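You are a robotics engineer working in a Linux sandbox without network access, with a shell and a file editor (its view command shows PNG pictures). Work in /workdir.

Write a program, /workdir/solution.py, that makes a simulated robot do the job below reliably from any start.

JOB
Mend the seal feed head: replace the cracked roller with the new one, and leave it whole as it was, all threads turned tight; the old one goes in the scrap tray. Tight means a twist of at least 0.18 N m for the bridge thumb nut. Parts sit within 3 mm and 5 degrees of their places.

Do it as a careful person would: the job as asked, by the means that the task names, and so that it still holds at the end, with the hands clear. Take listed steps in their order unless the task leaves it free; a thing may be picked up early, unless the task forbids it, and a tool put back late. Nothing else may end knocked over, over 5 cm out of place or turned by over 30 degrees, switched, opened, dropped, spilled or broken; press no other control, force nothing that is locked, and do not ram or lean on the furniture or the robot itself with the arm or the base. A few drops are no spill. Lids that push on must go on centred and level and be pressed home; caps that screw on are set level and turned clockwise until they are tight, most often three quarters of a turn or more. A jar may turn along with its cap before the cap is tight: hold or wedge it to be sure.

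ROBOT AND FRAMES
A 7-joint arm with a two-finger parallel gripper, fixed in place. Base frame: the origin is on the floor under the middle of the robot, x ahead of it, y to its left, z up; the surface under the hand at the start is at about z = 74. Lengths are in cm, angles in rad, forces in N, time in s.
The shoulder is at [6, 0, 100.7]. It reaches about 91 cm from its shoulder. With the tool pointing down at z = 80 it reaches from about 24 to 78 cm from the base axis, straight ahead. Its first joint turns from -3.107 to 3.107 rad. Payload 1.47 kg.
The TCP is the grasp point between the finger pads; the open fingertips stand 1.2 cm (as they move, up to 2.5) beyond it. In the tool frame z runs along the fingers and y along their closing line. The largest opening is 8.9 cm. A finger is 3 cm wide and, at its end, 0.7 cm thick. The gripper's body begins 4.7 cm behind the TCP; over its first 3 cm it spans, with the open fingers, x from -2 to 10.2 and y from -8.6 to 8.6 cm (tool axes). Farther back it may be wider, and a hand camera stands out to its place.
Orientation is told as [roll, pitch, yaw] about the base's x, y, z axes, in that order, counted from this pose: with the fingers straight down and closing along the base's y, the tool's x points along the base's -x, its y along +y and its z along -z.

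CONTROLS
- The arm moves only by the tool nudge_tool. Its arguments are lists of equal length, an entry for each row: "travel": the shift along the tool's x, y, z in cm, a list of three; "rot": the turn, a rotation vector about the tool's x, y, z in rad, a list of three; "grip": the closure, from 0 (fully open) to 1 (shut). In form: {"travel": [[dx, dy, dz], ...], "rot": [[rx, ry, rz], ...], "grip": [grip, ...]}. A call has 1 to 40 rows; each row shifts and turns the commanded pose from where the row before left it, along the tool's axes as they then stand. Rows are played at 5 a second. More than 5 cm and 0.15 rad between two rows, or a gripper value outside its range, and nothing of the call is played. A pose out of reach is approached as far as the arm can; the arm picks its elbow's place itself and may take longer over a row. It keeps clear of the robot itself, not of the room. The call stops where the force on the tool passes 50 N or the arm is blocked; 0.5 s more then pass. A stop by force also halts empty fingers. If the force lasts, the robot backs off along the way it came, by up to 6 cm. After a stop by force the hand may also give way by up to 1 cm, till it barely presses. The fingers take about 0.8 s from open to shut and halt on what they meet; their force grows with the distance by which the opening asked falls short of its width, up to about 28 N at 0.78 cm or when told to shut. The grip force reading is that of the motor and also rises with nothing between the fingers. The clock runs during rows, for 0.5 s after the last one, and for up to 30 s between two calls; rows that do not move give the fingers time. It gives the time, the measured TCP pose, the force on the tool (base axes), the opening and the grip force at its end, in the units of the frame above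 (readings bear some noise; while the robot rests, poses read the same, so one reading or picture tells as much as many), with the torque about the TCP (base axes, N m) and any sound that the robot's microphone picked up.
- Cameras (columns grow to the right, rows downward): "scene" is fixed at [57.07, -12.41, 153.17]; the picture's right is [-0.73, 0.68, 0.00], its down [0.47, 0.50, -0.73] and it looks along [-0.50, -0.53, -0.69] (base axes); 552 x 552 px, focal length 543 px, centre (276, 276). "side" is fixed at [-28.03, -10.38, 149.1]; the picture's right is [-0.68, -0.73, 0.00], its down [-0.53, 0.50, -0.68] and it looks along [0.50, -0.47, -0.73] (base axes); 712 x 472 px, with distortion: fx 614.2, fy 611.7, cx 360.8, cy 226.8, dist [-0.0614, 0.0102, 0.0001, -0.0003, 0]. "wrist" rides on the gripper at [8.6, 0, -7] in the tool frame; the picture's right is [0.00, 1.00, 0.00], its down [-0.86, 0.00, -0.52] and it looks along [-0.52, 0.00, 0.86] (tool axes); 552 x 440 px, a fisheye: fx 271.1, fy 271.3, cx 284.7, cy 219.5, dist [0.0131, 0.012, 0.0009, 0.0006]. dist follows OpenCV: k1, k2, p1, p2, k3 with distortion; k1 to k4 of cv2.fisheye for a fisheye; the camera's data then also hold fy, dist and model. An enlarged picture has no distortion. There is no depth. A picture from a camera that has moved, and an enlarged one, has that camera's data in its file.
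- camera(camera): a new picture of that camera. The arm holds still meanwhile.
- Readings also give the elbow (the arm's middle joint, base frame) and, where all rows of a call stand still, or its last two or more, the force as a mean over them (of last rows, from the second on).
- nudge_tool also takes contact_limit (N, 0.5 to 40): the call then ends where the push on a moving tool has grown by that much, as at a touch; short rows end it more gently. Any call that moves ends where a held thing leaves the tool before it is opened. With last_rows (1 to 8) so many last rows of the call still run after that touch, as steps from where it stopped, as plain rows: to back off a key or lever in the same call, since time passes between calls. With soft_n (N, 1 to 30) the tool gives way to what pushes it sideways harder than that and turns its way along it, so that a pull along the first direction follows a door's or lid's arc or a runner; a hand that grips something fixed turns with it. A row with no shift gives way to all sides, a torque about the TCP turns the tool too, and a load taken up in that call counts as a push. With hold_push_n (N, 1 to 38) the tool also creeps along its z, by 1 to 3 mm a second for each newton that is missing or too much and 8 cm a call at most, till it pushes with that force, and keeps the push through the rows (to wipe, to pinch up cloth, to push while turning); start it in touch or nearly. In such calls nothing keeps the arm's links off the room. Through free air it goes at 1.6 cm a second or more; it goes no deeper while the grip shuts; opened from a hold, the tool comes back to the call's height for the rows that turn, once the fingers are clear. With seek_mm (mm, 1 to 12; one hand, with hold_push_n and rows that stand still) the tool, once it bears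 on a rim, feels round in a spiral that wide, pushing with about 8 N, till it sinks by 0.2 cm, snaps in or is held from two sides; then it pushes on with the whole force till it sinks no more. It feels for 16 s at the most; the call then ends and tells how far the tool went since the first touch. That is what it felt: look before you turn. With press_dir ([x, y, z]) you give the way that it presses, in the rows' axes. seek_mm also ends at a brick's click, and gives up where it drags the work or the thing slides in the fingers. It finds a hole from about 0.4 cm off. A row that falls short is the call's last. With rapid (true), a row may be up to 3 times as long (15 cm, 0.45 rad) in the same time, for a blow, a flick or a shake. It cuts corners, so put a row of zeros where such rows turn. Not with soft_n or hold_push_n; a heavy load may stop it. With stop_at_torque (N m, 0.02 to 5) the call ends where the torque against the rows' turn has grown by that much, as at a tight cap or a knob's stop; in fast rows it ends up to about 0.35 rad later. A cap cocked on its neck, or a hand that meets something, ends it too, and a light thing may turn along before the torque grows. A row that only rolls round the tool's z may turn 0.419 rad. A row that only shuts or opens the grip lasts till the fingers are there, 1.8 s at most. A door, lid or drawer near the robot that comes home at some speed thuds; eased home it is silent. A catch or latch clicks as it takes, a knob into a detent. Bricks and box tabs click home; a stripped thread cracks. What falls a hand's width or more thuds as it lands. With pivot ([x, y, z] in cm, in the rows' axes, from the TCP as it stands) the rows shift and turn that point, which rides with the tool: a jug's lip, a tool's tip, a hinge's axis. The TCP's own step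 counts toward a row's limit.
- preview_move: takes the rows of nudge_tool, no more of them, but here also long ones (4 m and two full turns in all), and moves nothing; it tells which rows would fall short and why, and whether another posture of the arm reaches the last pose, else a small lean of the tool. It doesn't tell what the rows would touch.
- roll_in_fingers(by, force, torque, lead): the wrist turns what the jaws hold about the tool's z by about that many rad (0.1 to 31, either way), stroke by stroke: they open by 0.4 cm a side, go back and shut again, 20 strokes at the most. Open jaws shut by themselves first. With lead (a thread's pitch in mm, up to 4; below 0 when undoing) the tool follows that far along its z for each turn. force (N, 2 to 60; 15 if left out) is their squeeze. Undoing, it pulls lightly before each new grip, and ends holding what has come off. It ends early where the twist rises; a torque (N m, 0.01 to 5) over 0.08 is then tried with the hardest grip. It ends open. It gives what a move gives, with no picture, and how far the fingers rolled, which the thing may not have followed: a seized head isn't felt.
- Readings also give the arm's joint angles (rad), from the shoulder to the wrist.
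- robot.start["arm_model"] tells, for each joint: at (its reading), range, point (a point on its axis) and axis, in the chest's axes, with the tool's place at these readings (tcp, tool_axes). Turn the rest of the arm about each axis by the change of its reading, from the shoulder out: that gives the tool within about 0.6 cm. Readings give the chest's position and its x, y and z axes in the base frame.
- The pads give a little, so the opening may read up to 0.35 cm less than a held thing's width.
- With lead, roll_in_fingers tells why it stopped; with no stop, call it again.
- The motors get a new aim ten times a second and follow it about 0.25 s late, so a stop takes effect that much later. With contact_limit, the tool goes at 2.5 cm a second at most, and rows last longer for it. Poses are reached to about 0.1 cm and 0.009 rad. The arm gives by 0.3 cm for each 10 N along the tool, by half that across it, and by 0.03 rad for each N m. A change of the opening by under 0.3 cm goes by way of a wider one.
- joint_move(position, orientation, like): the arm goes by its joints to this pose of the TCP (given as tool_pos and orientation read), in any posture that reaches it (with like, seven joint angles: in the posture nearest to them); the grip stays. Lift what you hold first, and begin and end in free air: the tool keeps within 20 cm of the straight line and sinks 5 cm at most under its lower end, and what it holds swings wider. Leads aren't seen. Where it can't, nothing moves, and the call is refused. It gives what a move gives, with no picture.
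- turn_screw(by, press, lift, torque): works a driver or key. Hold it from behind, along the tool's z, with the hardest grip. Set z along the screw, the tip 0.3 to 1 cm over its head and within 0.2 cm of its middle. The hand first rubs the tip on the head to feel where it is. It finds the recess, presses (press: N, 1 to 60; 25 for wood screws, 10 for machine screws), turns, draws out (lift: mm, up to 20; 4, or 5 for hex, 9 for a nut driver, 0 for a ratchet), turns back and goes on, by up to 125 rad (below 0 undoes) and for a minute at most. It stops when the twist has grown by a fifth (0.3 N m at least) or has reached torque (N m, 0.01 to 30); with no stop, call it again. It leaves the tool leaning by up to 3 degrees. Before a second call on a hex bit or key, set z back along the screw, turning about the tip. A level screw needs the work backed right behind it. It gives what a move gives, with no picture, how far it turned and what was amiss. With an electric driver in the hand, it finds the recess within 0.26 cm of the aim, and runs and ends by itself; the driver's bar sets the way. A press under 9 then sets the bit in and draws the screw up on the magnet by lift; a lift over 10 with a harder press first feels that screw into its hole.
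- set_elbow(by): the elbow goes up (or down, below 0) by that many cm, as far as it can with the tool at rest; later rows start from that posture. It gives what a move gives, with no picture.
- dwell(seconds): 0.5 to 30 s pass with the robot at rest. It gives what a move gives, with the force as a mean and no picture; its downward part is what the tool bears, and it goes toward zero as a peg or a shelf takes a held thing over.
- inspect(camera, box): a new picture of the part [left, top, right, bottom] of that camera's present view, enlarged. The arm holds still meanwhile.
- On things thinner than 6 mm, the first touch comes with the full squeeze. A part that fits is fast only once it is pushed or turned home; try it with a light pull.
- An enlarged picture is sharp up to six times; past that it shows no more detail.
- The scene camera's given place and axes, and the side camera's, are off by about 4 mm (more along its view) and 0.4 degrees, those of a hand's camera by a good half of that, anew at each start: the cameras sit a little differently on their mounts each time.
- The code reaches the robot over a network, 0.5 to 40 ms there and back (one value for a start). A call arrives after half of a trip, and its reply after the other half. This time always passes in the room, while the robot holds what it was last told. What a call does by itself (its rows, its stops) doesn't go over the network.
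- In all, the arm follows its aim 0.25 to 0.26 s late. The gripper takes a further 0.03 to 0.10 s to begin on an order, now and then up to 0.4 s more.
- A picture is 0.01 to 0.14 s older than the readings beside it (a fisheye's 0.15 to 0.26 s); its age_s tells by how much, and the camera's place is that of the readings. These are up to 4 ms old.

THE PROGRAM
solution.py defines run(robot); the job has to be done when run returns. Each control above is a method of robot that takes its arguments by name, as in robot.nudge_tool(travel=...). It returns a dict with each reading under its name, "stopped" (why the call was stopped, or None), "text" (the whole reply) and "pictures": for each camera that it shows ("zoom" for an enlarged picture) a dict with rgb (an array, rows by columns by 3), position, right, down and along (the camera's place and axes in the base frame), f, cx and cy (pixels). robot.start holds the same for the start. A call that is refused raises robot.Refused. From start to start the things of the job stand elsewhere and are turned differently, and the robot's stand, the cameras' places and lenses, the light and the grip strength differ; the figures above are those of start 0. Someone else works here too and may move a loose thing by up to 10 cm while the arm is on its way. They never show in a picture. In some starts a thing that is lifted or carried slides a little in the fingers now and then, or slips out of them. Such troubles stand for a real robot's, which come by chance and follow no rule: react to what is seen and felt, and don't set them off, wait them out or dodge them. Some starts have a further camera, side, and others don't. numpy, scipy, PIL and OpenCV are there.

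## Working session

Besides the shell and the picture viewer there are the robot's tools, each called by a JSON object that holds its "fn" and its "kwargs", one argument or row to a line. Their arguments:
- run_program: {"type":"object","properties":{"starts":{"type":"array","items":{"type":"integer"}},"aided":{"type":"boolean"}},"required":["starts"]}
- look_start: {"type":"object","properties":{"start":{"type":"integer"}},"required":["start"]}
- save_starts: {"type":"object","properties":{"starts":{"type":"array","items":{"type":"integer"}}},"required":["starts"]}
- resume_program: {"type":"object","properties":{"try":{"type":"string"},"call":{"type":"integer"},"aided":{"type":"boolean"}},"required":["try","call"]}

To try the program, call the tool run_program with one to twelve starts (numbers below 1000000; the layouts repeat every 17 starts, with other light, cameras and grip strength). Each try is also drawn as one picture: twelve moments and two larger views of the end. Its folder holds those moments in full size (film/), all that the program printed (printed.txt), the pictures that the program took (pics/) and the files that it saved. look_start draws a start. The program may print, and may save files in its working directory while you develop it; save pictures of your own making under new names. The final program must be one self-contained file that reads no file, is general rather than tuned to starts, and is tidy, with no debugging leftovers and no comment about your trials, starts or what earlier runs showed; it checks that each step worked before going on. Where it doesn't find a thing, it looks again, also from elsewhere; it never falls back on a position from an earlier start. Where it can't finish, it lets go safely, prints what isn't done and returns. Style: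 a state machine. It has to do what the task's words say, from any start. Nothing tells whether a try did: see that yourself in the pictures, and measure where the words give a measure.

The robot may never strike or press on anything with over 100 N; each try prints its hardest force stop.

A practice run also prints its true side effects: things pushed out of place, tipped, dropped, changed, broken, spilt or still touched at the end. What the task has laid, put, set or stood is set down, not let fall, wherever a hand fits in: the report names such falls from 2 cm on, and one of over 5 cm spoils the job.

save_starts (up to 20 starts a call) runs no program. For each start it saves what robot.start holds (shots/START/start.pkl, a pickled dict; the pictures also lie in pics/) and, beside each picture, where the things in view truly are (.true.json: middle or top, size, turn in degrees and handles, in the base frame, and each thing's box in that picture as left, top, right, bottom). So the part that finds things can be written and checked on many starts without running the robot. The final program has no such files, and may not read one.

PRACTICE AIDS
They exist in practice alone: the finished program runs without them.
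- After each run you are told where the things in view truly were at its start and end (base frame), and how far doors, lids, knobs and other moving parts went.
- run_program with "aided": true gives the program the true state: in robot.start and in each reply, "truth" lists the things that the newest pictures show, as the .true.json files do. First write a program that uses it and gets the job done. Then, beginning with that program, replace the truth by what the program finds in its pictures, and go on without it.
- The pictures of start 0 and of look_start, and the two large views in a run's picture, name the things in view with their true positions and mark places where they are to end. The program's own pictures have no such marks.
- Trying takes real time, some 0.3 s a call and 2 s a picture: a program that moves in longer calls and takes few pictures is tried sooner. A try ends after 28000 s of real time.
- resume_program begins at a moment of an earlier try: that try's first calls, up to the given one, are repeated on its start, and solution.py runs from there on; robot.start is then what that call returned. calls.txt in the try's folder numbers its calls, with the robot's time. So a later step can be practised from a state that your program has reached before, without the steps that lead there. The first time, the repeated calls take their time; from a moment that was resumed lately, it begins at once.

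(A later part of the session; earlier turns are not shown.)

```bash
cd /workdir/dev; cat head.py shapes.py view.py arm.py
```

```text
"""Mends the seal feed head: swaps its cracked press roller for the new one.

The head is found in the room cameras and measured with the hand camera. Nuts, bridge and flange come off and
are laid aside, the cracked roller goes in the scrap tray, and the new roller, flange, bridge and nuts go on.
Lengths are in cm, angles in rad, forces in N.
"""
import math
from dataclasses import dataclass, replace
from enum import Enum, auto
from functools import cached_property, lru_cache, reduce
from itertools import chain

import cv2
import numpy as np
from scipy.optimize import least_squares
from scipy.spatial.transform import Rotation

ZERO, UP = np.zeros(3), np.array([0.0, 0.0, 1.0])
TOOL_DOWN = np.diag([-1.0, 1.0, -1.0])
FULL_OPENING = 8.9
HAND_CAMERA = (8.6, 0.0, -7.0)


def wrap(angle):
    return (angle + math.pi) % (2 * math.pi) - math.pi


def heading(angle):
    return np.array([math.cos(angle), math.sin(angle), 0.0])


def at(point, z):
    """The point at another height."""
    return np.array([point[0], point[1], z], float)


def gap(a, b):
    """Level distance of two points."""
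    return math.hypot(a[0] - b[0], a[1] - b[1])


def gap_to_path(points, start, end):
    """Level distance of points from the straight path between two places."""
    offsets, span = (points - start)[..., :2], (end - start)[:2]
    share = np.clip(offsets @ span / (span @ span + 1e-9), 0, 1)
    return np.linalg.norm(offsets - share[..., None] * span, axis=-1)


def tool_axes(angles):
    return Rotation.from_euler("xyz", angles).as_matrix() @ TOOL_DOWN


def tool_angles(axes):
    return Rotation.from_matrix(axes @ TOOL_DOWN).as_euler("xyz")


def upright(yaw):
    """Tool axes with the fingers straight down and x along this heading."""
    return tool_axes([0.0, 0.0, yaw + math.pi])


def tip_reach(opening):
    """How far the fingertips stand beyond the TCP."""
    return float(np.interp(opening, [0, 1.8, 2.7, 3.6, 4.4, 5.3, 6.2, 7.6, 8.9],
                           [2.45, 2.54, 2.52, 2.47, 2.40, 2.25, 2.07, 1.70, 1.25]))


def closure(opening):
    return float(np.clip(1 - opening / FULL_OPENING, 0, 1))


# ---------------------------------------------------------------- poses and shapes

def grid(*axes):
    return np.stack(np.meshgrid(*axes, indexing="ij"), -1).reshape(-1, len(axes))


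def norms(vectors):
    return np.sqrt(np.einsum("...i,...i", vectors, vectors))


def unit(vectors):
    return vectors / (norms(vectors)[..., None] + 1e-9)


def turn(vector):
    return Rotation.from_rotvec(vector).as_matrix()


def angle_between(a, b):
    return math.acos(float(np.clip(a @ b, -1, 1)))


class Pose:
    """Place and axes of a rigid thing."""

    def __init__(self, place, axes=np.eye(3)):
        self.place, self.axes = np.array(place, float), np.array(axes, float)

    def __matmul__(self, other):
        return Pose(self.apply(other.place), self.axes @ other.axes)

    def inverse(self):
        return Pose(-self.axes.T @ self.place, self.axes.T)

    def apply(self, points):
        return self.place + np.asarray(points, float) @ self.axes.T

    def local(self, points):
        return (np.asarray(points, float) - self.place) @ self.axes

    def angle_to(self, other):
        return Rotation.from_matrix(self.axes.T @ other.axes).magnitude()

    def raised(self, by):
        return Pose(self.place + by * UP, self.axes)

    def moved(self, twist):
        return Pose(self.place + twist[:3], turn(twist[3:]) @ self.axes)

    def variants(self, twists, points):
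        """Where the points lie after each of many small moves (shift, turn) of this pose."""
        axes = turn(twists[:, 3:]) @ self.axes
        return (self.place + twists[:, :3])[:, None] + points @ axes.transpose(0, 2, 1)

    @property
    def yaw(self):
        return math.atan2(self.axes[1, 0], self.axes[0, 0])


def level(place, yaw=0.0):
    return Pose(place, turn(yaw * UP))


def circle(radius, z, x=0.0, count=36):
    """Points of a level circle, with their tangents."""
    angles = np.arange(count) * 2 * math.pi / count
    spokes = np.stack([np.cos(angles), np.sin(angles), np.zeros(count)], 1)
    return np.stack([radius * spokes + [x, 0, z], np.cross(UP, spokes)])


def segment(start, end, spacing):
    """Points of a straight edge, with their tangents."""
    span = np.array(end, float) - start
    count = max(2, round(np.linalg.norm(span) / spacing))
    return np.stack([start + np.outer((np.arange(count) + 0.5) / count, span), np.tile(unit(span), (count, 1))])


class Drum:
    def __init__(self, radius, low, high, x=0.0):
        self.radius, self.half = radius, (high - low) / 2
        self.middle = np.array([x, 0, (low + high) / 2])
        self.rims = np.concatenate([circle(radius, low, x), circle(radius, high, x)], 1)
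        self.skin = self.rims[0, ::2]

    def excess(self, points):
        x, y, z = (points[..., axis] - self.middle[axis] for axis in range(3))
        return np.sqrt(x * x + y * y) - self.radius, np.abs(z) - self.half

    def edges(self, eye):
        side = self.radius * unit(np.cross(UP, eye - self.middle))
        ends = [self.middle + sign * side for sign in (-1, 1)]
        return [self.rims] + [segment(end - self.half * UP, end + self.half * UP, 0.2) for end in ends]


class Block:
    def __init__(self, low, high):
        self.middle, self.half = np.add(low, high) / 2, np.abs(np.subtract(high, low)) / 2
        corners = self.middle + self.half * grid([-1, 1], [-1, 1], [-1, 1])
        self.sides = [(corners[i], corners[i + bit]) for bit in (1, 2, 4) for i in range(8) if not i & bit]
        self.skin = np.vstack([corners] + [segment(a, b, 2.0)[0] for a, b in self.sides])

    def excess(self, points):
        return [np.abs(points[..., axis] - self.middle[axis]) - self.half[axis] for axis in range(3)]

    def edges(self, eye):
        return [segment(a, b, min(0.45, np.linalg.norm(b - a) / 6)) for a, b in self.sides]


class Shape:
    """A union of drums and blocks, with circles marked on its faces."""

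    def __init__(self, pieces, marks=()):
        self.pieces, self.marks = pieces, list(marks)
        self.skin = np.vstack([piece.skin for piece in pieces])
        self.radius = np.linalg.norm(self.skin, axis=1).max()

    def distance(self, points):
        """Signed distance of points, given in the shape's own frame."""
        nearest = np.inf
        for piece in self.pieces:
            excess = piece.excess(points)
            outside = np.sqrt(sum(np.maximum(side, 0) ** 2 for side in excess))
            nearest = np.minimum(nearest, outside + np.minimum(reduce(np.maximum, excess), 0))
        return nearest

    def edges(self, pose, view):
        """The edge points and tangents that a view shows, unhidden by the shape itself and by the view's screens."""
        eye = pose.local(view.origin)
        edges = np.concatenate(self.marks + [edge for piece in self.pieces for edge in piece.edges(eye)], 1)
        sight = edges[0][:, None] + unit(eye - edges[0])[:, None] * np.arange(0.08, 7, 0.12)[:, None]
        clear = self.distance(sight).min(1) > -0.012
        for shape, place in view.screens:
            clear &= shape.distance(place.local(pose.apply(sight))).min(1) > 0
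        return edges[:, clear & view.shows(pose.apply(edges[0]))]


def separation(shape, pose, other, place):
    """The gap between two placed shapes; below zero where they overlap."""
    return min(shape.distance(pose.local(place.apply(other.skin))).min(),
               other.distance(place.local(pose.apply(shape.skin))).min())


def both_faces(radius, z, x=0.0):
    return [circle(radius, z, x), circle(radius, -z, x)]


@lru_cache
def hand_shape(opening):
    """Fingers, their links, the gripper's body and the camera, in the tool frame."""
    tip, half = tip_reach(opening), opening / 2
    pieces = [Block((-2.4, -5.2, -9), (2.4, 5.2, -4.7)), Block((-4.2, -5.5, -22), (4.2, 5.5, -9)),
              Block((-6.2, -2, -14), (8.5, 2, -9)), Block((7.3, -1.8, -10.5), (11.7, 1.8, -5.8))]
    for side in (-1, 1):
        pieces += [Block((-1.5, side * half, tip - 1.6), (1.5, side * (half + 0.75), tip)),
                   Block((-1.5, side * half, tip - 4.4), (1.5, side * (half + 1.6), tip - 1.6)),
                   Block((-1.8, side * (half + 0.6), -8), (1.8, side * (half + 4.1), tip - 4.4))]
    return Shape(pieces)


# Things in their own frames. Parts count z from their middle, the rest from the table.
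AXLE_X, STUD_X = 2.5, 7.8
PLATE_TOP, BRIDGE_TOP, AXLE_TOP, STUD_TOP = 3.2, 8.3, 8.2, 9.5
ROLLER = Shape([Drum(2.49, -1.03, 1.03), Drum(2.34, -1.2, 1.2)], both_faces(0.46, 1.19) + both_faces(1.14, 1.2))
FLANGE = Shape([Drum(2.79, -0.6, -0.32), Drum(1.06, -0.34, 0.6)], both_faces(0.46, 0.6))
NUT = Shape([Drum(1.28, -0.2, 0.79), Drum(0.75, -0.8, -0.18)], both_faces(0.38, 0.8))
BRIDGE = Shape([Block((-9, -1.2, -0.5), (9, 1.2, 0.5))],
               [mark for side in (-1, 1)
                for mark in both_faces(0.48, 0.5, side * AXLE_X) + both_faces(0.4, 0.5, side * STUD_X)])
HOLE = Shape([Drum(0.48, -0.01, 0)])
FITTINGS = Shape([Drum(1.8, 3.2, 7.1, -AXLE_X)]
                 + [piece for side in (-1, 1)
                    for piece in (Drum(0.85, 3.2, 7.3, side * STUD_X), Drum(0.3, 7.3, STUD_TOP, side * STUD_X),
                                  Drum(0.33, 3.2, AXLE_TOP, side * AXLE_X))])
BASE = Shape([Block((-7, -5, 0), (7, 5, 0.9))])
PLATE = Shape([Block((-9.4, -3.55, 2.4), (9.4, 3.55, PLATE_TOP))])
HEAD = Shape(BASE.pieces + PLATE.pieces + FITTINGS.pieces)
TRAY_FLOOR = 0.4
TRAY = Shape([Block((-6.8, -5.3, 0), (6.8, 5.3, TRAY_FLOOR))]
             + [wall for side in (-1, 1) for wall in (Block((side * 6.6, -5.5, 0), (side * 7, 5.5, 3)),
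                                                      Block((-7, side * 5.1, 0), (7, side * 5.5, 3)))])
LEAFLET_LEAN = math.radians(62)
LEAFLET = Shape([Block((-22, 0, -7), (22, 30, 0))])


# ---------------------------------------------------------------- pictures

TABLE, WHITE, BLACK, NAVY, BLUE, ORANGE, BROWN, RED = range(1, 9)
SLIDES = np.eye(6)[:2]
SHIFTS = np.eye(6)[:3]


class View:
    """A picture with its camera; `trim` (shift, turn) corrects the camera's seat on its mount."""

    def __init__(self, picture, trim=np.zeros(6), table_hue=None):
        self.picture, self.table_hue = picture, table_hue
        frame = np.column_stack([picture[name] for name in ("right", "down", "along")])
        self.origin = np.array(picture["position"], float) + frame @ trim[:3]
        self.frame = frame @ turn(trim[3:])
        self.focal = np.array([picture["f"], picture.get("fy") or picture["f"]], float)
        self.centre = np.array([picture["cx"], picture["cy"]], float) - 0.5
        self.size = np.array(picture["rgb"].shape[1::-1])
        self.fisheye = picture.get("model") == "fisheye"
        k = np.zeros(5) if picture.get("dist") is None else picture["dist"]
        self.lens = np.trim_zeros([k[3], k[2], k[1], k[0], 1] if self.fisheye else [k[4], k[1], k[0], 1])
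        rows, columns = np.indices(picture["rgb"].shape[:2])
        self.hidden = self.fisheye & (np.hypot(columns - self.centre[0], rows - self.centre[1]) > 1.12 * self.focal[0])
        self.screens = []
        self.blurred = {}

    def pixels(self, points):
        """Where points of the room fall in the picture."""
        local = (np.asarray(points, float) - self.origin) @ self.frame
        radius, depth = norms(local[..., :2]) + 1e-9, local[..., 2]
        spread = np.arctan2(radius, depth) if self.fisheye else radius / np.maximum(depth, 1e-3)
        bent = spread / radius * np.polyval(self.lens, np.minimum(spread ** 2, 2.0))
        pixels = [self.centre[axis] + self.focal[axis] * bent * local[..., axis] for axis in (0, 1)]
        return np.clip(np.stack(pixels, -1), -3000, 3000)

    def shows(self, points):
        pixels = self.pixels(points)
        return ((pixels > 2) & (pixels < self.size - 3)).all(-1)

    def scale(self, point):
        """Pixels per cm near a point."""
        return self.focal[0] / np.linalg.norm(point - self.origin)

    def sample(self, image, points, outside=0.0):
        """An image's values where points of the room fall."""
        pixels = self.pixels(points).astype(np.float32)
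        count = pixels.size // 2
        sheet = np.resize(pixels, (count // 1000 + 1, 1000, 2))
        values = cv2.remap(np.asarray(image, np.float32), sheet, None, cv2.INTER_LINEAR, borderValue=(outside,) * 3)
        return values.reshape(sheet.size // 2, -1)[:count].reshape(pixels.shape[:-1] + image.shape[2:])

    def contrast(self, points, tangents, width):
        """Strength, from 0 to 1, of the picture's edges along model edges."""
        blur = round(max(0.7 * width * self.scale(points.reshape(-1, 3).mean(0)), 0.7) * 4) / 4
        if blur not in self.blurred:
            self.blurred[blur] = cv2.GaussianBlur(np.log(self.picture["rgb"].astype(np.float32) + 25), (0, 0), blur)
        across = width * unit(np.cross(tangents, points - self.origin))
        sides = [self.sample(self.blurred[blur], points + sign * across, np.nan) for sign in (-1, 1)]
        step = np.nan_to_num(norms(sides[0] - sides[1]))
        return step / (step + 0.25)

    def silhouette(self, shape, pose, shrink=1):
        mask = np.zeros(tuple(self.size[::-1] // shrink), np.uint8)
        eye = pose.local(self.origin)
        for piece in shape.pieces:
            skin = pose.apply(piece.skin)
            skin = skin[(skin - self.origin) @ self.frame[:, 2] > 1]
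            if len(skin) and max(piece.excess(eye)) > 0:
                pixels = (self.pixels(skin) + 0.5) / shrink - 0.5
                cv2.fillConvexPoly(mask, cv2.convexHull(np.round(pixels * 8).astype(np.int32)), 1, shift=3)
        return mask

    @cached_property
    def hues(self):
        """Per pixel: log of red over green, log of blue over green, log of green."""
        image = np.log(cv2.GaussianBlur(self.picture["rgb"].astype(np.float32), (0, 0), 0.8) + 8)
        return np.stack([image[..., 0] - image[..., 1], image[..., 2] - image[..., 1], image[..., 1]], -1)

    def common_hue(self, guess=None):
        """The hue that most bright pixels share, near the guess if there is one."""
        hues = self.hues[self.size[1] // 4::3, ::3].reshape(-1, 3)
        hues = hues[hues[:, 2] > math.log(60), :2]
        if guess is None:
            tinted = hues[np.abs(hues).max(1) > 0.13]
            guess = np.median(tinted if len(tinted) > len(hues) / 5 else hues, 0)
        for window in (0.09, 0.06, 0.05):
            near = hues[np.abs(hues - guess).max(1) < window]
            guess = np.median(near, 0) if len(near) > len(hues) / 20 else guess
        return guess

    @cached_property
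    def labels(self):
        """Per pixel, its colour's name; the table serves as the measure of cast and brightness."""
        cast = np.clip(self.table_hue - [0.05, -0.215], -0.07, 0.07)
        red, blue, light = np.moveaxis(self.hues - [*cast, 0], -1, 0)
        offset = self.hues[..., :2] - self.table_hue
< truncated lines 352-444 >
...vered, area = tally(pose.moved(twist))
        results.append((covered, pose.moved(twist), covered / max(area, 1)))
    return [result[1:] for result in sorted(results, key=lambda result: -result[0])]


def slides_and_yaw(length):
    return np.vstack([SLIDES, np.eye(6)[5] / length])


def plan_points(centre, reach, z, cell):
    """A square lattice on the level z."""
    ticks = np.arange(-reach, reach, cell)
    return (at(centre, z) + grid(ticks, ticks, [0.0])).reshape(len(ticks), len(ticks), 3)


def patches(view, mask, centre, reach, z, least):
    """Patches of a mask, as they lie on the level z: (pose along the patch, length, area), largest first."""
    points = plan_points(centre, reach, z, 0.3)
    seen = (view.sample(mask, points) > 0.5).astype(np.uint8)
    count, numbers, stats, _ = cv2.connectedComponentsWithStats(
        cv2.morphologyEx(seen, cv2.MORPH_CLOSE, np.ones((3, 3), np.uint8)))
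    found = []
    for number in range(1, count):
        area = stats[number, cv2.CC_STAT_AREA] * 0.09
        if area >= least:
            cells = points[numbers == number]
            spread, axes = np.linalg.eigh(np.cov(cells[:, :2].T))
            found.append((level(cells.mean(0), math.atan2(axes[1, 1], axes[0, 1])), math.sqrt(12 * spread[1]), area))
    return sorted(found, key=lambda patch: -patch[2])


def round_spots(view, mask, centre, reach, z, radius):
    """Places on the level z where the mask fills a disc but not the ring around it: (strength, place)."""
    points = plan_points(centre, reach, z, 0.3)
    span = np.hypot(*np.mgrid[-16:17, -16:17]) * 0.3
    disc, ring = span < 0.9 * radius, (span > radius + 0.8) & (span < radius + 2)
    strength = cv2.filter2D(view.sample(mask, points), -1, disc / disc.sum() - 1.5 * ring / ring.sum())
    peaks = (strength > 0.3) & (strength == cv2.dilate(strength, np.ones((13, 13), np.uint8)))
    return list(zip(strength[peaks], points[peaks]))


def find_heads(view, centre, table):
    """Where a blue bar of the bridge's length lies over the table and not on paper: (strength, pose)."""
    found = []
    for pose, length, area in patches(view, view.mask(BLUE), centre, 90, table + BRIDGE_TOP - 0.3, 12):
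        around = level(at(pose.place, table), pose.yaw).apply(circle(1, 0)[0] * [14, 10, 1])
        bare = view.sample(view.mask(TABLE), around).mean()
        found.append((bare - max(abs(length - 15.5) - 2.5, 0) / 5 - max(area - 70, 0) / 50, pose))
    return [(strength, pose) for strength, pose in found if strength > 0.25]


def find_holes(view, bridge):
    """The bridge's two axle holes (pale tips ringed with blue); None if they don't show."""
    cells = grid(np.arange(-7, 7, 0.05), np.arange(-3, 3, 0.05), [0.0])
    points = bridge.apply(cells).reshape(280, 120, 3)
    hues = view.sample(view.hues, points)
    span = np.hypot(*np.mgrid[-16:17, -16:17]) * 0.05
    tip, ring = span < 0.22, (span > 0.55) & (span < 0.8)
    strength = cv2.filter2D(np.clip(hues[..., 1] - hues[..., 0], 0, 0.8), -1, ring / ring.sum() - tip / tip.sum())
    peaks = (strength > 0.45) & (strength == cv2.dilate(strength, np.ones((21, 21), np.uint8)))
    tips = list(zip(strength[peaks], points[peaks]))
    pairs = [(a[0] + b[0], a[1], b[1]) for i, a in enumerate(tips) for b in tips[i + 1:]
             if (np.abs(np.abs((a[1] - b[1]) @ bridge.axes) - [2 * AXLE_X, 0, 0]) < [0.6, 1.5, 1]).all()]
    if not pairs:
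        return None
    best = max(pairs, key=lambda pair: pair[0])
    return np.array([fit_edges([view], HOLE, Pose(tip), SLIDES, 0.12)[0].place for tip in best[1:]])


def find_leaflet(views, head):
    """The leaflet's pose (middle of its foot, y up the sheet) from its foot, its corners and its print."""
    lean = turn([LEAFLET_LEAN, 0, 0])
    along = np.linspace(-19.5, 19.5, 10)
    front, margin = grid(along, [-1.8], [0.0]), grid(along, [1.2], [0.0]) @ lean.T
    beside = grid([-25, -22.5, 22.5, 25], [1.2], [0.0]) @ lean.T
    sheet = grid(along[1:-1:2], [6.0, 13.0, 20.0], [0.0]) @ lean.T
    yaw, side, back = grid(np.arange(0, 2 * math.pi, 0.07), np.arange(-27, 28, 3.0), np.arange(6, 36, 1.2)).T
    twists = np.zeros((len(yaw), 6))
    twists[:, 0], twists[:, 1] = side * np.cos(yaw) - back * np.sin(yaw), side * np.sin(yaw) + back * np.cos(yaw)
    twists[:, 5] = yaw
    origin, maps = Pose(head.place), []
    for view in views:
        blur = 2.5 * view.scale(head.place)
        bare, white = (cv2.blur(view.mask(colour).astype(np.float32), (3, 3)) for colour in (TABLE, WHITE))
        ink = (np.abs(cv2.Laplacian(view.hues[..., 2], cv2.CV_32F)) > 0.06).astype(np.float32)
        printed = np.minimum(cv2.GaussianBlur(ink, (0, 0), blur), cv2.GaussianBlur(white, (0, 0), blur))
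        maps.append((bare, white, np.minimum(4 * printed, 1) - bare))

    def score(twists):
        total = 0
        for view, (bare, white, printed) in zip(views, maps):
            def seen(image, points, outside):
                return view.sample(image, origin.variants(twists, points), outside).mean(1)
            total += (seen(bare, front, 0.8) + 1.5 * seen(white - bare, margin, 0.7)
                      + 0.7 * seen(bare, beside, 0.8) + seen(printed, sheet, 0.3))
        return total / len(views)

    twist = twists[score(twists).argmax()]
    for step in (1.5, 0.5):
        twist, strength = climb(score, twist, slides_and_yaw(20), step)
    return origin.moved(twist) @ Pose(ZERO, lean) if strength > 3.0 else None


def calibrate(sightings, head):
    """The hand camera's trim and the head's pose that best explain pictures of the holes, and the misfit left."""
    holes = np.array([[-AXLE_X, 0, BRIDGE_TOP], [AXLE_X, 0, BRIDGE_TOP]])
    leeway = np.array([0.25] * 3 + [0.004] * 3)

    def placed(values):
        return head.moved(values[6:] @ slides_and_yaw(1))

    def misfits(values):
        points = placed(values).apply(holes)
        views = [View(picture, values[:6]) for picture, _ in sightings]
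        return np.ravel([(view.pixels(points) - pixels) / view.scale(points[0])
                         for view, (_, pixels) in zip(views, sightings)])

    values = least_squares(lambda values: np.r_[misfits(values) / 0.025, values[:6] / leeway], np.zeros(9)).x
    return values[:6], placed(values), np.abs(misfits(values)).max()


def find_tray(views, centre, table):
    """The red tray's pose; None if it doesn't show."""
    poses = [level(at(patch.place, table), yaw) for view in views
             for patch, _, _ in patches(view, view.mask(RED), centre, 60, table + 1.5, 40)[:2]
             for yaw in np.arange(0, math.pi, 0.26)]
    if not poses:
        return None
    pose, cover = fit_region(views, TRAY, RED, poses, slides_and_yaw(7), keep=2)[0]
    return pose if cover > 0.5 else None


# ---------------------------------------------------------------- the arm and its cameras

class Arm:
    """Moves the tool by rows, and keeps track of the commanded pose that rows start from."""

    WRIST_BACK, WRIST_ASIDE = 24.7, 7.6
    RESERVE = 0.9

    def __init__(self, robot):
        self.robot = robot
        self.read(robot.start, 1.0)
        self.grip = closure(self.opening)
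        joints = np.array(robot.start["arm_model"]["point"])
        self.shoulder = np.array(robot.start["chest position"]) + joints[1]
        self.upper, self.fore = np.linalg.norm(joints[3] - joints[1]), np.linalg.norm(joints[5] - joints[3])

    def read(self, reply, trust):
        """Takes in a reply; `trust` is how far the measured pose corrects the commanded one."""
        self.reply, self.opening, self.joints = reply, reply["opening"], reply["joint angles"]
        self.pose = Pose(reply["tool_pos"], tool_axes(reply["orientation"]))
        self.at_rest = False
        if trust >= 1 or reply["stopped"] or np.linalg.norm(self.pose.place - self.aim.place) > 0.5:
            self.aim = self.pose
        else:
            lag = Rotation.from_matrix(self.aim.axes.T @ self.pose.axes).as_rotvec()
            share = 1.0 if np.linalg.norm(lag) > 0.04 else trust / 2
            self.aim = Pose(self.aim.place + trust * (self.pose.place - self.aim.place),
                            self.aim.axes @ turn(share * lag))
        return reply

    def bearing(self, point):
        return math.atan2(point[1] - self.shoulder[1], point[0] - self.shoulder[0])

    def wrist_angle(self, pose):
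        """The last joint's angle at this pose, roughly."""
        return wrap(self.bearing(pose.place) - pose.yaw)

    def with_wrist(self, place, angle):
        """The upright pose at a place that has the last joint at this angle."""
        return Pose(place, upright(self.bearing(place) - angle))

    def wrist(self, pose):
        along = pose.axes[:, 2]
        back = pose.place - self.WRIST_BACK * along
        inward = self.shoulder - back
        return back + self.WRIST_ASIDE * unit(inward - (inward @ along) * along)

    def slack(self, pose):
        """How much reach is left at this pose, short of the full stretch at which the elbow sags."""
        return self.upper + self.fore - self.RESERVE - np.linalg.norm(self.wrist(pose) - self.shoulder)

    def within_reach(self, pose):
        """The pose, drawn toward the shoulder as far as need be."""
        for _ in range(60):
            if self.slack(pose) < 0:
                pose = Pose(pose.place - 0.5 * heading(self.bearing(pose.place)), pose.axes)
        return pose

    def forearm(self, pose):
        """Points along the wrist and forearm at this pose, elbow up."""
        wrist = self.wrist(pose)
        span = np.linalg.norm(wrist - self.shoulder)
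        out = (wrist - self.shoulder) / span
        along = (self.upper ** 2 - self.fore ** 2 + span ** 2) / (2 * span)
        rise = math.sqrt(max(self.upper ** 2 - along ** 2, 0))
        elbow = self.shoulder + along * out + rise * unit(UP - out[2] * out)
        return np.vstack([pose.apply([0, 0, -self.WRIST_BACK]), np.linspace(wrist, elbow, 6)])

    def rows(self, steps, trust=0.5, **options):
        """Plays rows, each a shift and a turn along the tool's axes."""
        steps = np.array(steps, float)
        for step in steps:
            self.aim = self.aim @ Pose(step[:3], turn(step[3:]))
        return self.read(self.robot.nudge_tool(travel=steps[:, :3].tolist(), rot=steps[:, 3:].tolist(),
                                               grip=[self.grip] * len(steps), **options), trust)

    def steps_to(self, goal, step, twist=0.145):
        """Rows along the straight line to a pose, turning the way that the last joint allows."""
        shift, first = goal.place - self.aim.place, tool_angles(self.aim.axes)
        change = tool_angles(goal.axes) - first
        change[2] = wrap(change[2])
        wrist = self.joints[6] + wrap(self.bearing(goal.place) - self.bearing(self.aim.place)) - change[2]
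        if abs(wrist) > math.pi and abs(change[2]) > 0.3:
            change[2] += math.copysign(2 * math.pi, wrist)
        count = max(1, math.ceil(np.linalg.norm(shift) / step), math.ceil(np.abs(change).sum() / twist))
        axes = [tool_axes(first + change * i / count) for i in range(count + 1)]
        return [np.r_[before.T @ shift / count, Rotation.from_matrix(before.T @ after).as_rotvec()]
                for before, after in zip(axes, axes[1:])]

    def line(self, goal, step=4.5, **options):
        steps = self.steps_to(goal, step) + [np.zeros(6)] * ("contact_limit" not in options)
        for i in range(0, len(steps), 40):
            if self.rows(steps[i:i + 40], 0.5 if i + 40 >= len(steps) else 0.0, **options)["stopped"]:
                break
        return self.reply

    def roll(self, angle, about=(0, 0, 0), trust=0.0, **options):
        """Turns about the tool's z through a point of the tool frame; above zero is clockwise seen from above."""
        count = max(1, math.ceil(abs(angle) / 0.4))
        twist = UP * angle / count
        row = np.r_[about - turn(twist) @ about, twist]
        return self.rows([row] * count + [np.zeros(6)] * (count > 1), trust, **options)

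    def swing(self, pose):
        """Goes by the joints, elbow up."""
        like = [self.bearing(pose.place), 0.3, 0.0, 1.4, 0.0, 1.4, self.wrist_angle(pose)]
        return self.read(self.robot.joint_move(position=pose.place.tolist(),
                                               orientation=tool_angles(pose.axes).tolist(), like=like), 1.0)

    def keep_elbow_up(self):
        """Brings the elbow back over the line from shoulder to wrist, when it has drifted aside."""
        aside = unit(np.cross(UP, self.wrist(self.pose) - self.shoulder)) @ (self.reply["elbow"] - self.shoulder)
        if abs(aside) > 6:
            self.read(self.robot.set_elbow(by=30), 1.0)

    def set_grip(self, grip):
        self.grip = grip
        return self.rows([np.zeros(6)], 0.0)

    def rest(self):
        if not self.at_rest:
            self.read(self.robot.dwell(seconds=0.5), 0.0)
            self.at_rest = True


class Eyes:
    """Takes pictures and keeps what is known of the cameras."""

    def __init__(self, robot, arm):
        self.robot, self.arm = robot, arm
        self.trim = np.zeros(6)
        self.hand_camera = robot.start["pictures"]["wrist"]
        self.first_pose = arm.pose
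        self.cameras = sorted(robot.start["pictures"])
        self.table_hues = {}
        self.first_views = [self.view(camera, robot.start["pictures"][camera]) for camera in self.cameras]

    def view(self, camera, picture, wide=True):
        view = View(picture, self.trim * (camera == "wrist"))
        if wide:
            self.table_hues[camera] = view.common_hue(self.table_hues.get(camera, self.table_hues.get("scene")))
        view.table_hue = self.table_hues[camera]
        view.screens = [(hand_shape(self.arm.opening), self.arm.pose)]
        view.hide(view.silhouette(*view.screens[0]), (TABLE, WHITE, BLACK, 0))
        return view

    def wide(self, camera="wrist"):
        """A camera's whole picture, taken at rest."""
        self.arm.rest()
        return self.view(camera, self.robot.camera(camera=camera)["pictures"][camera])

    def all_round(self):
        """A view from each camera, the hand's last."""
        return [self.wide(camera) for camera in self.cameras]

    def close_up(self, points, margin):
        """An enlarged picture from the hand camera that holds these points, with a margin in cm."""
        self.arm.rest()
        camera = View(self.hand_camera, self.trim)
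        points = (self.first_pose @ self.arm.pose.inverse()).apply(points)
        pixels = camera.pixels(points)
        low, high = pixels.min(0), pixels.max(0)
        half = int(np.clip((high - low).max() / 2 + margin * camera.scale(points.mean(0)), 60, 190))
        x, y = (int(value) for value in np.clip((low + high) / 2, half, camera.size - half))
        reply = self.robot.inspect(camera="wrist", box=[x - half, y - half, x + half, y + half])
        return self.view("wrist", reply["pictures"]["zoom"], wide=False)
```

```bash
cd /workdir/dev; cat job.py | head -330
```

```text
# ---------------------------------------------------------------- the job

class State(Enum):
    SURVEY = auto()
    FEEL = auto()
    MEASURE = auto()
    NEXT = auto()
    SEARCH = auto()
    GRASP = auto()
    UNSCREW = auto()
    LIFT = auto()
    PARK = auto()
    SCRAP = auto()
    MOUNT = auto()
    SCREW = auto()
    CHECK = auto()
    RETREAT = auto()
    DONE = auto()


class Trouble(Exception):
    """A step didn't work; it can be tried again."""


class Job:
    """The state machine. Each state is a method that returns the next state."""

    STROKE = 2.2
    THREAD = 0.6
    RISE_PER_RAD = 0.1 / (2 * math.pi)
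    TIGHT, ENOUGH = 0.3, 0.22
    MOST_SETBACKS = 10

    def __init__(self, robot):
        self.robot, self.arm = robot, Arm(robot)
        self.eyes, self.bench = Eyes(robot, self.arm), Bench(self.arm)
        bench = self.bench
        self.goals = [(part, State.PARK) for part in bench.nuts + [bench.bridge, bench.flange]]
        self.goals += [(bench.old, State.SCRAP)]
        self.goals += [(part, State.MOUNT) for part in [bench.new, bench.flange, bench.bridge] + bench.nuts]
        self.part = self.goal = self.grip = self.hold = None
        self.setbacks, self.balked = 0, False
        self.surveyed = []

    def run(self):
        state = State.SURVEY
        while state is not State.DONE:
            try:
                state = getattr(self, state.name.lower())()
            except (Trouble, self.robot.Refused) as trouble:
                state = self.recover(state, trouble)

    def recover(self, state, trouble):
        print(f"{state.name.lower()}: {trouble}")
        self.setbacks += 1
        if state is State.RETREAT:
            return State.DONE
        if self.setbacks > self.MOST_SETBACKS:
            return State.RETREAT
        if self.part is None:
            return State.SURVEY
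        if self.hold is not None:
            self.bench.shun(self.arm.pose.place)
            return State.LIFT
        if self.grip is not None:
            self.let_go()
        return State.SEARCH

    # ---- moving

    def check_hold(self):
        arm = self.arm
        if self.hold is None:
            return
        if arm.opening < 0.15 or "left the tool" in (arm.reply["stopped"] or ""):
            self.part.pose, self.hold = arm.pose @ self.hold, None
            raise Trouble(f"the {self.part.name} slipped out of the fingers")
        if abs(arm.opening - self.grip.width) > 0.6:
            self.grip = replace(self.grip, width=arm.opening)
            raise Trouble(f"the {self.part.name} has turned in the fingers")

    def touches(self, goal, limit, step):
        """Moves toward a pose, feeling its way; tells whether it ended on a touch."""
        stopped = self.arm.line(goal, step, contact_limit=limit)["stopped"]
        self.check_hold()
        return bool(stopped)

    def go(self, goal):
        """A straight move through free air."""
        if np.linalg.norm(goal.place - self.arm.pose.place) > 0.4 or self.arm.pose.angle_to(goal) > 0.03:
            stopped = self.arm.line(goal, 4.5 if self.hold is None else 3.0)["stopped"]
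            self.check_hold()
            if stopped or np.linalg.norm(goal.place - self.arm.pose.place) > 2:
                raise Trouble(f"the hand didn't get through ({stopped or 'out of reach'})")

    def settle(self, goal):
        """Closes in on a pose that is near already."""
        for _ in range(4):
            self.arm.line(goal, 1.0)
            self.check_hold()
            miss = np.linalg.norm(goal.place - self.arm.pose.place)
            if miss < 0.08:
                break
        if miss > 0.4:
            raise Trouble("the hand doesn't get to its place")

    def route(self, goal):
        """Poses that lead up, across over everything with the tool upright, and to a place over the goal."""
        arm, bench, here = self.arm, self.bench, self.arm.aim
        turns = [here.axes, upright(here.yaw), upright(goal.yaw), goal.axes]
        cruise = bench.table + CRUISE
        if self.hold is not None:
            hang = -min(lowest(self.part.shape, Pose(ZERO, axes) @ self.hold) for axes in turns)
            cruise += max(0.0, hang - 3)
        start, end = (at(pose.place, max(cruise, pose.place[2])) for pose in (here, goal))
        legs = [arm.within_reach(Pose(start, turns[0])), bench.stand(Pose(start, turns[1])),
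                bench.stand(Pose(end, turns[2])), arm.within_reach(Pose(end, turns[3]))]
        crossing = np.linspace(legs[1].place, legs[2].place, 9)
        if not all(bench.roomy(point) and gap(point, ZERO) > 26 for point in crossing):
            legs.insert(2, Pose(at(bench.head.place, cruise), bench.work_axes))
        if arm.slack(Pose(start, turns[0])) < 0 and here.place[2] < cruise - HOVER:
            legs.insert(0, arm.within_reach(here.raised(3.0)))
        return legs

    def travel(self, goal):
        """Goes over to the goal and comes down on it gently."""
        arm, bench = self.arm, self.bench
        if gap(arm.aim.place, goal.place) > 1.5 or arm.aim.angle_to(goal) > 0.15:
            for leg in self.route(goal):
                self.go(leg)
                arm.keep_elbow_up()
        if goal.place[2] > min(arm.pose.place[2], bench.table + CRUISE) - 0.5:
            self.go(goal)
        elif self.touches(goal, 5, 0.5):
            raise Trouble("the hand met something on its way down")

    def let_go(self):
        self.hold = None
        self.arm.set_grip(closure(self.grip.width + 1.5))
        self.grip = None

    def withdraw(self):
        """Lets go and rises clear of the part."""
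        self.let_go()
        self.go(self.arm.within_reach(self.arm.aim.raised(HOVER)))

    # ---- looking

    def masked(self, view, part):
        """The view, with what is known to be there and isn't this part left out of account."""
        bench = self.bench
        others = [other for other in bench.parts if other is not part and other.pose is not None]
        if self.hold is not None:
            self.part.pose = self.arm.pose @ self.hold
        view.screens += [(HEAD, bench.head)] + [(other.shape, other.pose) for other in others]
        for shape, pose in ((FITTINGS, bench.head), (BASE, bench.head)):
            view.hide(view.silhouette(shape, pose), (WHITE, BLACK) if shape is FITTINGS else (BLACK,))
        for other in others:
            view.hide(view.silhouette(other.shape, other.pose), (other.colour,))
        if bench.leaflet is not None:
            view.hide(view.silhouette(LEAFLET, bench.leaflet))
        return view

    def close_up(self, part, margin=1.5):
        return self.masked(self.eyes.close_up(part.pose.apply(part.shape.skin), margin), part)

    def high_place(self, bearing):
        return at(self.arm.shoulder + 50 * heading(bearing), TABLE_HEIGHT + 35)

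    def looks_from_afar(self):
        """The first views, then views with the arm swung to either side, for as long as more are asked for."""
        arm = self.arm
        ahead = arm.bearing(arm.pose.place)
        if not self.setbacks:
            yield self.eyes.first_views
        for sweep in (0.7, -0.7, 1.4, -1.4, 0):
            arm.swing(arm.with_wrist(self.high_place(np.clip(ahead + sweep, -2.8, 2.8)), 0))
            yield self.eyes.all_round()

    def looks(self, around):
        """Views from one place after another, for as long as more are asked for."""
        for pose in self.bench.lookouts(around):
            self.travel(pose)
            yield self.eyes.all_round()

    def confirm(self, part):
        """Checks in a close-up that the part lies as it is believed to, unless hidden; tells how far it was off."""
        views, shape, least = [self.close_up(part, 2.0)], part.shape, 0.38
        if shape.edges(part.pose, views[0]).shape[1] < 25:
            return 0.0
        if self.bench.on_pin(part):
            pose, score = fit_edges(views, shape, part.pose, SHIFTS[2:], 0.3)
        else:
            guesses = part.pose, fit_region(views, shape, part.colour, [part.pose], part.slides)[0][0]
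            pose, score = max((fit_edges(views, shape, guess, part.slides, 0.4) for guess in guesses),
                              key=lambda fit: fit[1])
            if not part.kind.two_faced:
                flipped = fit_edges(views, shape, pose @ FLIP, part.slides, 0.8)[1]
                least = max(least, flipped - 0.1 * (pose.axes[2, 2] < 0.9))
        if score < least:
            raise Trouble(f"the {part.name} isn't where it was")
        shift, part.pose = gap(pose.place, part.pose.place), pose
        return shift

    def measure_hold(self):
        """Sees how the part sits in the fingers."""
        part, tool = self.part, self.arm.pose
        part.pose = tool @ self.hold
        views = [self.close_up(part, 2.5)]
        self.check_hold()
        shifts = np.hstack([tool.axes.T, np.zeros((3, 3))])
        pitch = np.r_[0, 0, 0, tool.axes[:, 1] / part.shape.radius]
        pose, score = fit_edges(views, part.shape, part.pose, shifts[:2], 0.2)
        score += 0.04
        sunk, _ = fit_edges(views, part.shape, pose.raised(-1.0), SHIFTS[2:], 1.5)
        for guess, reach in ((pose, 0.9), (sunk, 0.3)):
            slid, _ = fit_edges(views, part.shape, guess, np.vstack([shifts[::2], pitch]), reach)
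            slid, slid_score = fit_edges(views, part.shape, slid, np.vstack([shifts, pitch]), 0.1)
            if slid_score > score:
                pose, score = slid, slid_score
        part.pose, self.hold = pose, tool.inverse() @ pose

    def held_plainly(self):
        """Whether the part is held as it has to be to go on its pin."""
        kind, hold = self.part.kind, self.hold
        plain = kind.grips[0]
        depth = tip_reach(plain.width) - plain.bite + plain.point[2]
        return (self.grip is plain and hold.axes[2, 2] < -0.997 and abs(hold.place[0]) < 0.7
                and abs(hold.place[2] - depth) < 0.6)

    def sight_tray(self):
        """Finds the tray anew; tells how far that is from where it was believed to be."""
        bench = self.bench
        before = (bench.tray or bench.head).place
        for views in chain([[self.eyes.wide()]], self.looks(before)):
            tray = find_tray([self.masked(views[-1], None)], bench.head.place, bench.table)
            if tray is not None:
                bench.tray = tray
                return gap(tray.place, before)
        raise Trouble("the scrap tray isn't to be seen")

    def examine(self, near):
        """Looks at a place from three sides; tells whether the part is there."""
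        part, bench, views = self.part, self.bench, []
        ends = [at(near, bench.table), at(near, near[2] + 3)]
        for angle in np.array([1.9, 0, -1.9]) * math.copysign(1, self.arm.joints[6]):
            self.travel(bench.stand(self.arm.with_wrist(at(near, bench.table + CRUISE + 1.5), angle)))
            views.append(self.masked(self.eyes.close_up(ends, part.shape.radius + 3), part))
        pose = locate(views, part, near, bench.table)
        if pose is None or not bench.supports(part, pose):
            return False
        part.pose = pose
        return True

    # ---- states

    def survey(self):
        """Finds the head from afar, goes over it and finds the leaflet behind it."""
        arm, bench = self.arm, self.bench
        self.go(arm.within_reach(Pose(at(arm.pose.place, max(arm.pose.place[2], TABLE_HEIGHT + 36)), arm.pose.axes)))
        for views in self.looks_from_afar():
            heads = [head for view in views for head in find_heads(view, ZERO, TABLE_HEIGHT)]
            if heads:
                break
        else:
            raise Trouble("the feed head isn't to be seen")
        rough = max(heads, key=lambda head: head[0])[1]
        bench.head = level(at(rough.place, TABLE_HEIGHT), rough.yaw)
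        arm.swing(Pose(self.high_place(arm.bearing(rough.place)), bench.work_axes))
        self.go(arm.within_reach(Pose(at(rough.place, TABLE_HEIGHT + 31), bench.work_axes)))
        above = self.eyes.wide()
        heads = [pose for _, pose in find_heads(above, rough.place, TABLE_HEIGHT) if gap(pose.place, rough.place) < 10]
        if not heads:
            raise Trouble("the feed head doesn't show from above")
        bench.head = level(at(heads[0].place, TABLE_HEIGHT), heads[0].yaw)
        bench.leaflet = find_leaflet([views[0], above], bench.head)
        self.surveyed = [*views, above]
        return State.FEEL

    def look_at_holes(self):
        """A close-up of the bridge on the head, and the axle holes in it in their order; None if they don't show."""
        top = self.bench.head.raised(BRIDGE_TOP)
        view = self.eyes.close_up(top.apply([[-4, 0, 0], [4, 0, 0]]), 2)
        holes = find_holes(view, top)
        return view, None if holes is None else holes[np.argsort(top.local(holes)[:, 0])]

    def feel(self):
        """Finds the middle of the bridge, and its height by touch."""
        arm, bench = self.arm, self.bench
        arm.grip = 0.0
        self.go(Pose(at(bench.head.place, bench.table + CRUISE + 1), bench.work_axes))
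        _, holes = self.look_at_holes()
        if holes is None:
            raise Trouble("the bridge's holes don't show")
        span = holes[1] - holes[0]
        bench.head = level(at(holes.mean(0), bench.table), math.atan2(span[1], span[0]))
        contact = Pose(bench.head.place + (BRIDGE_TOP + tip_reach(0)) * UP, bench.work_axes)
        arm.set_grip(1.0)
        if not (self.touches(contact.raised(1.2), 3, 0.4) or self.touches(contact.raised(-1.5), 3, 0.15)):
            raise Trouble("the bridge isn't to be felt")
        bench.head = bench.head.raised(arm.pose.place[2] - contact.place[2])
        return State.MEASURE

    def measure(self):
        """Measures head and hand camera together from four sides, and finds the other things."""
        arm, bench, eyes = self.arm, self.bench, self.eyes
        arm.grip = 0.0
        views, seen = [], []
        for angle, along in ((2.1, 3.5), (0.7, -3.5), (-0.7, 3.5), (-2.1, -3.5)):
            self.travel(bench.stand(arm.with_wrist(bench.head.apply([along, 0, CRUISE + 1]), angle)))
            view, holes = self.look_at_holes()
            views.append(view)
            self.surveyed.append(eyes.wide())
            if holes is not None:
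                seen.append((view.picture, view.pixels(holes)))
        if len(seen) < 3:
            raise Trouble("the bridge's holes don't show")
        trim, head, misfit = calibrate(seen, bench.head)
        if misfit > 0.12:
            raise Trouble("the views of the bridge disagree")
        eyes.trim = trim
        views = [eyes.view("wrist", view.picture, wide=False) for view in views]

        def flange_cover(head):
            seat = head @ Pose([AXLE_X, 0, FLANGES.seat_height])
            return sum(view.sample(view.mask(WHITE), seat.apply(circle(2.4, -0.32)[0])).mean() for view in views)

        bench.head = max((head, level(head.place, head.yaw + math.pi)), key=flange_cover)
```

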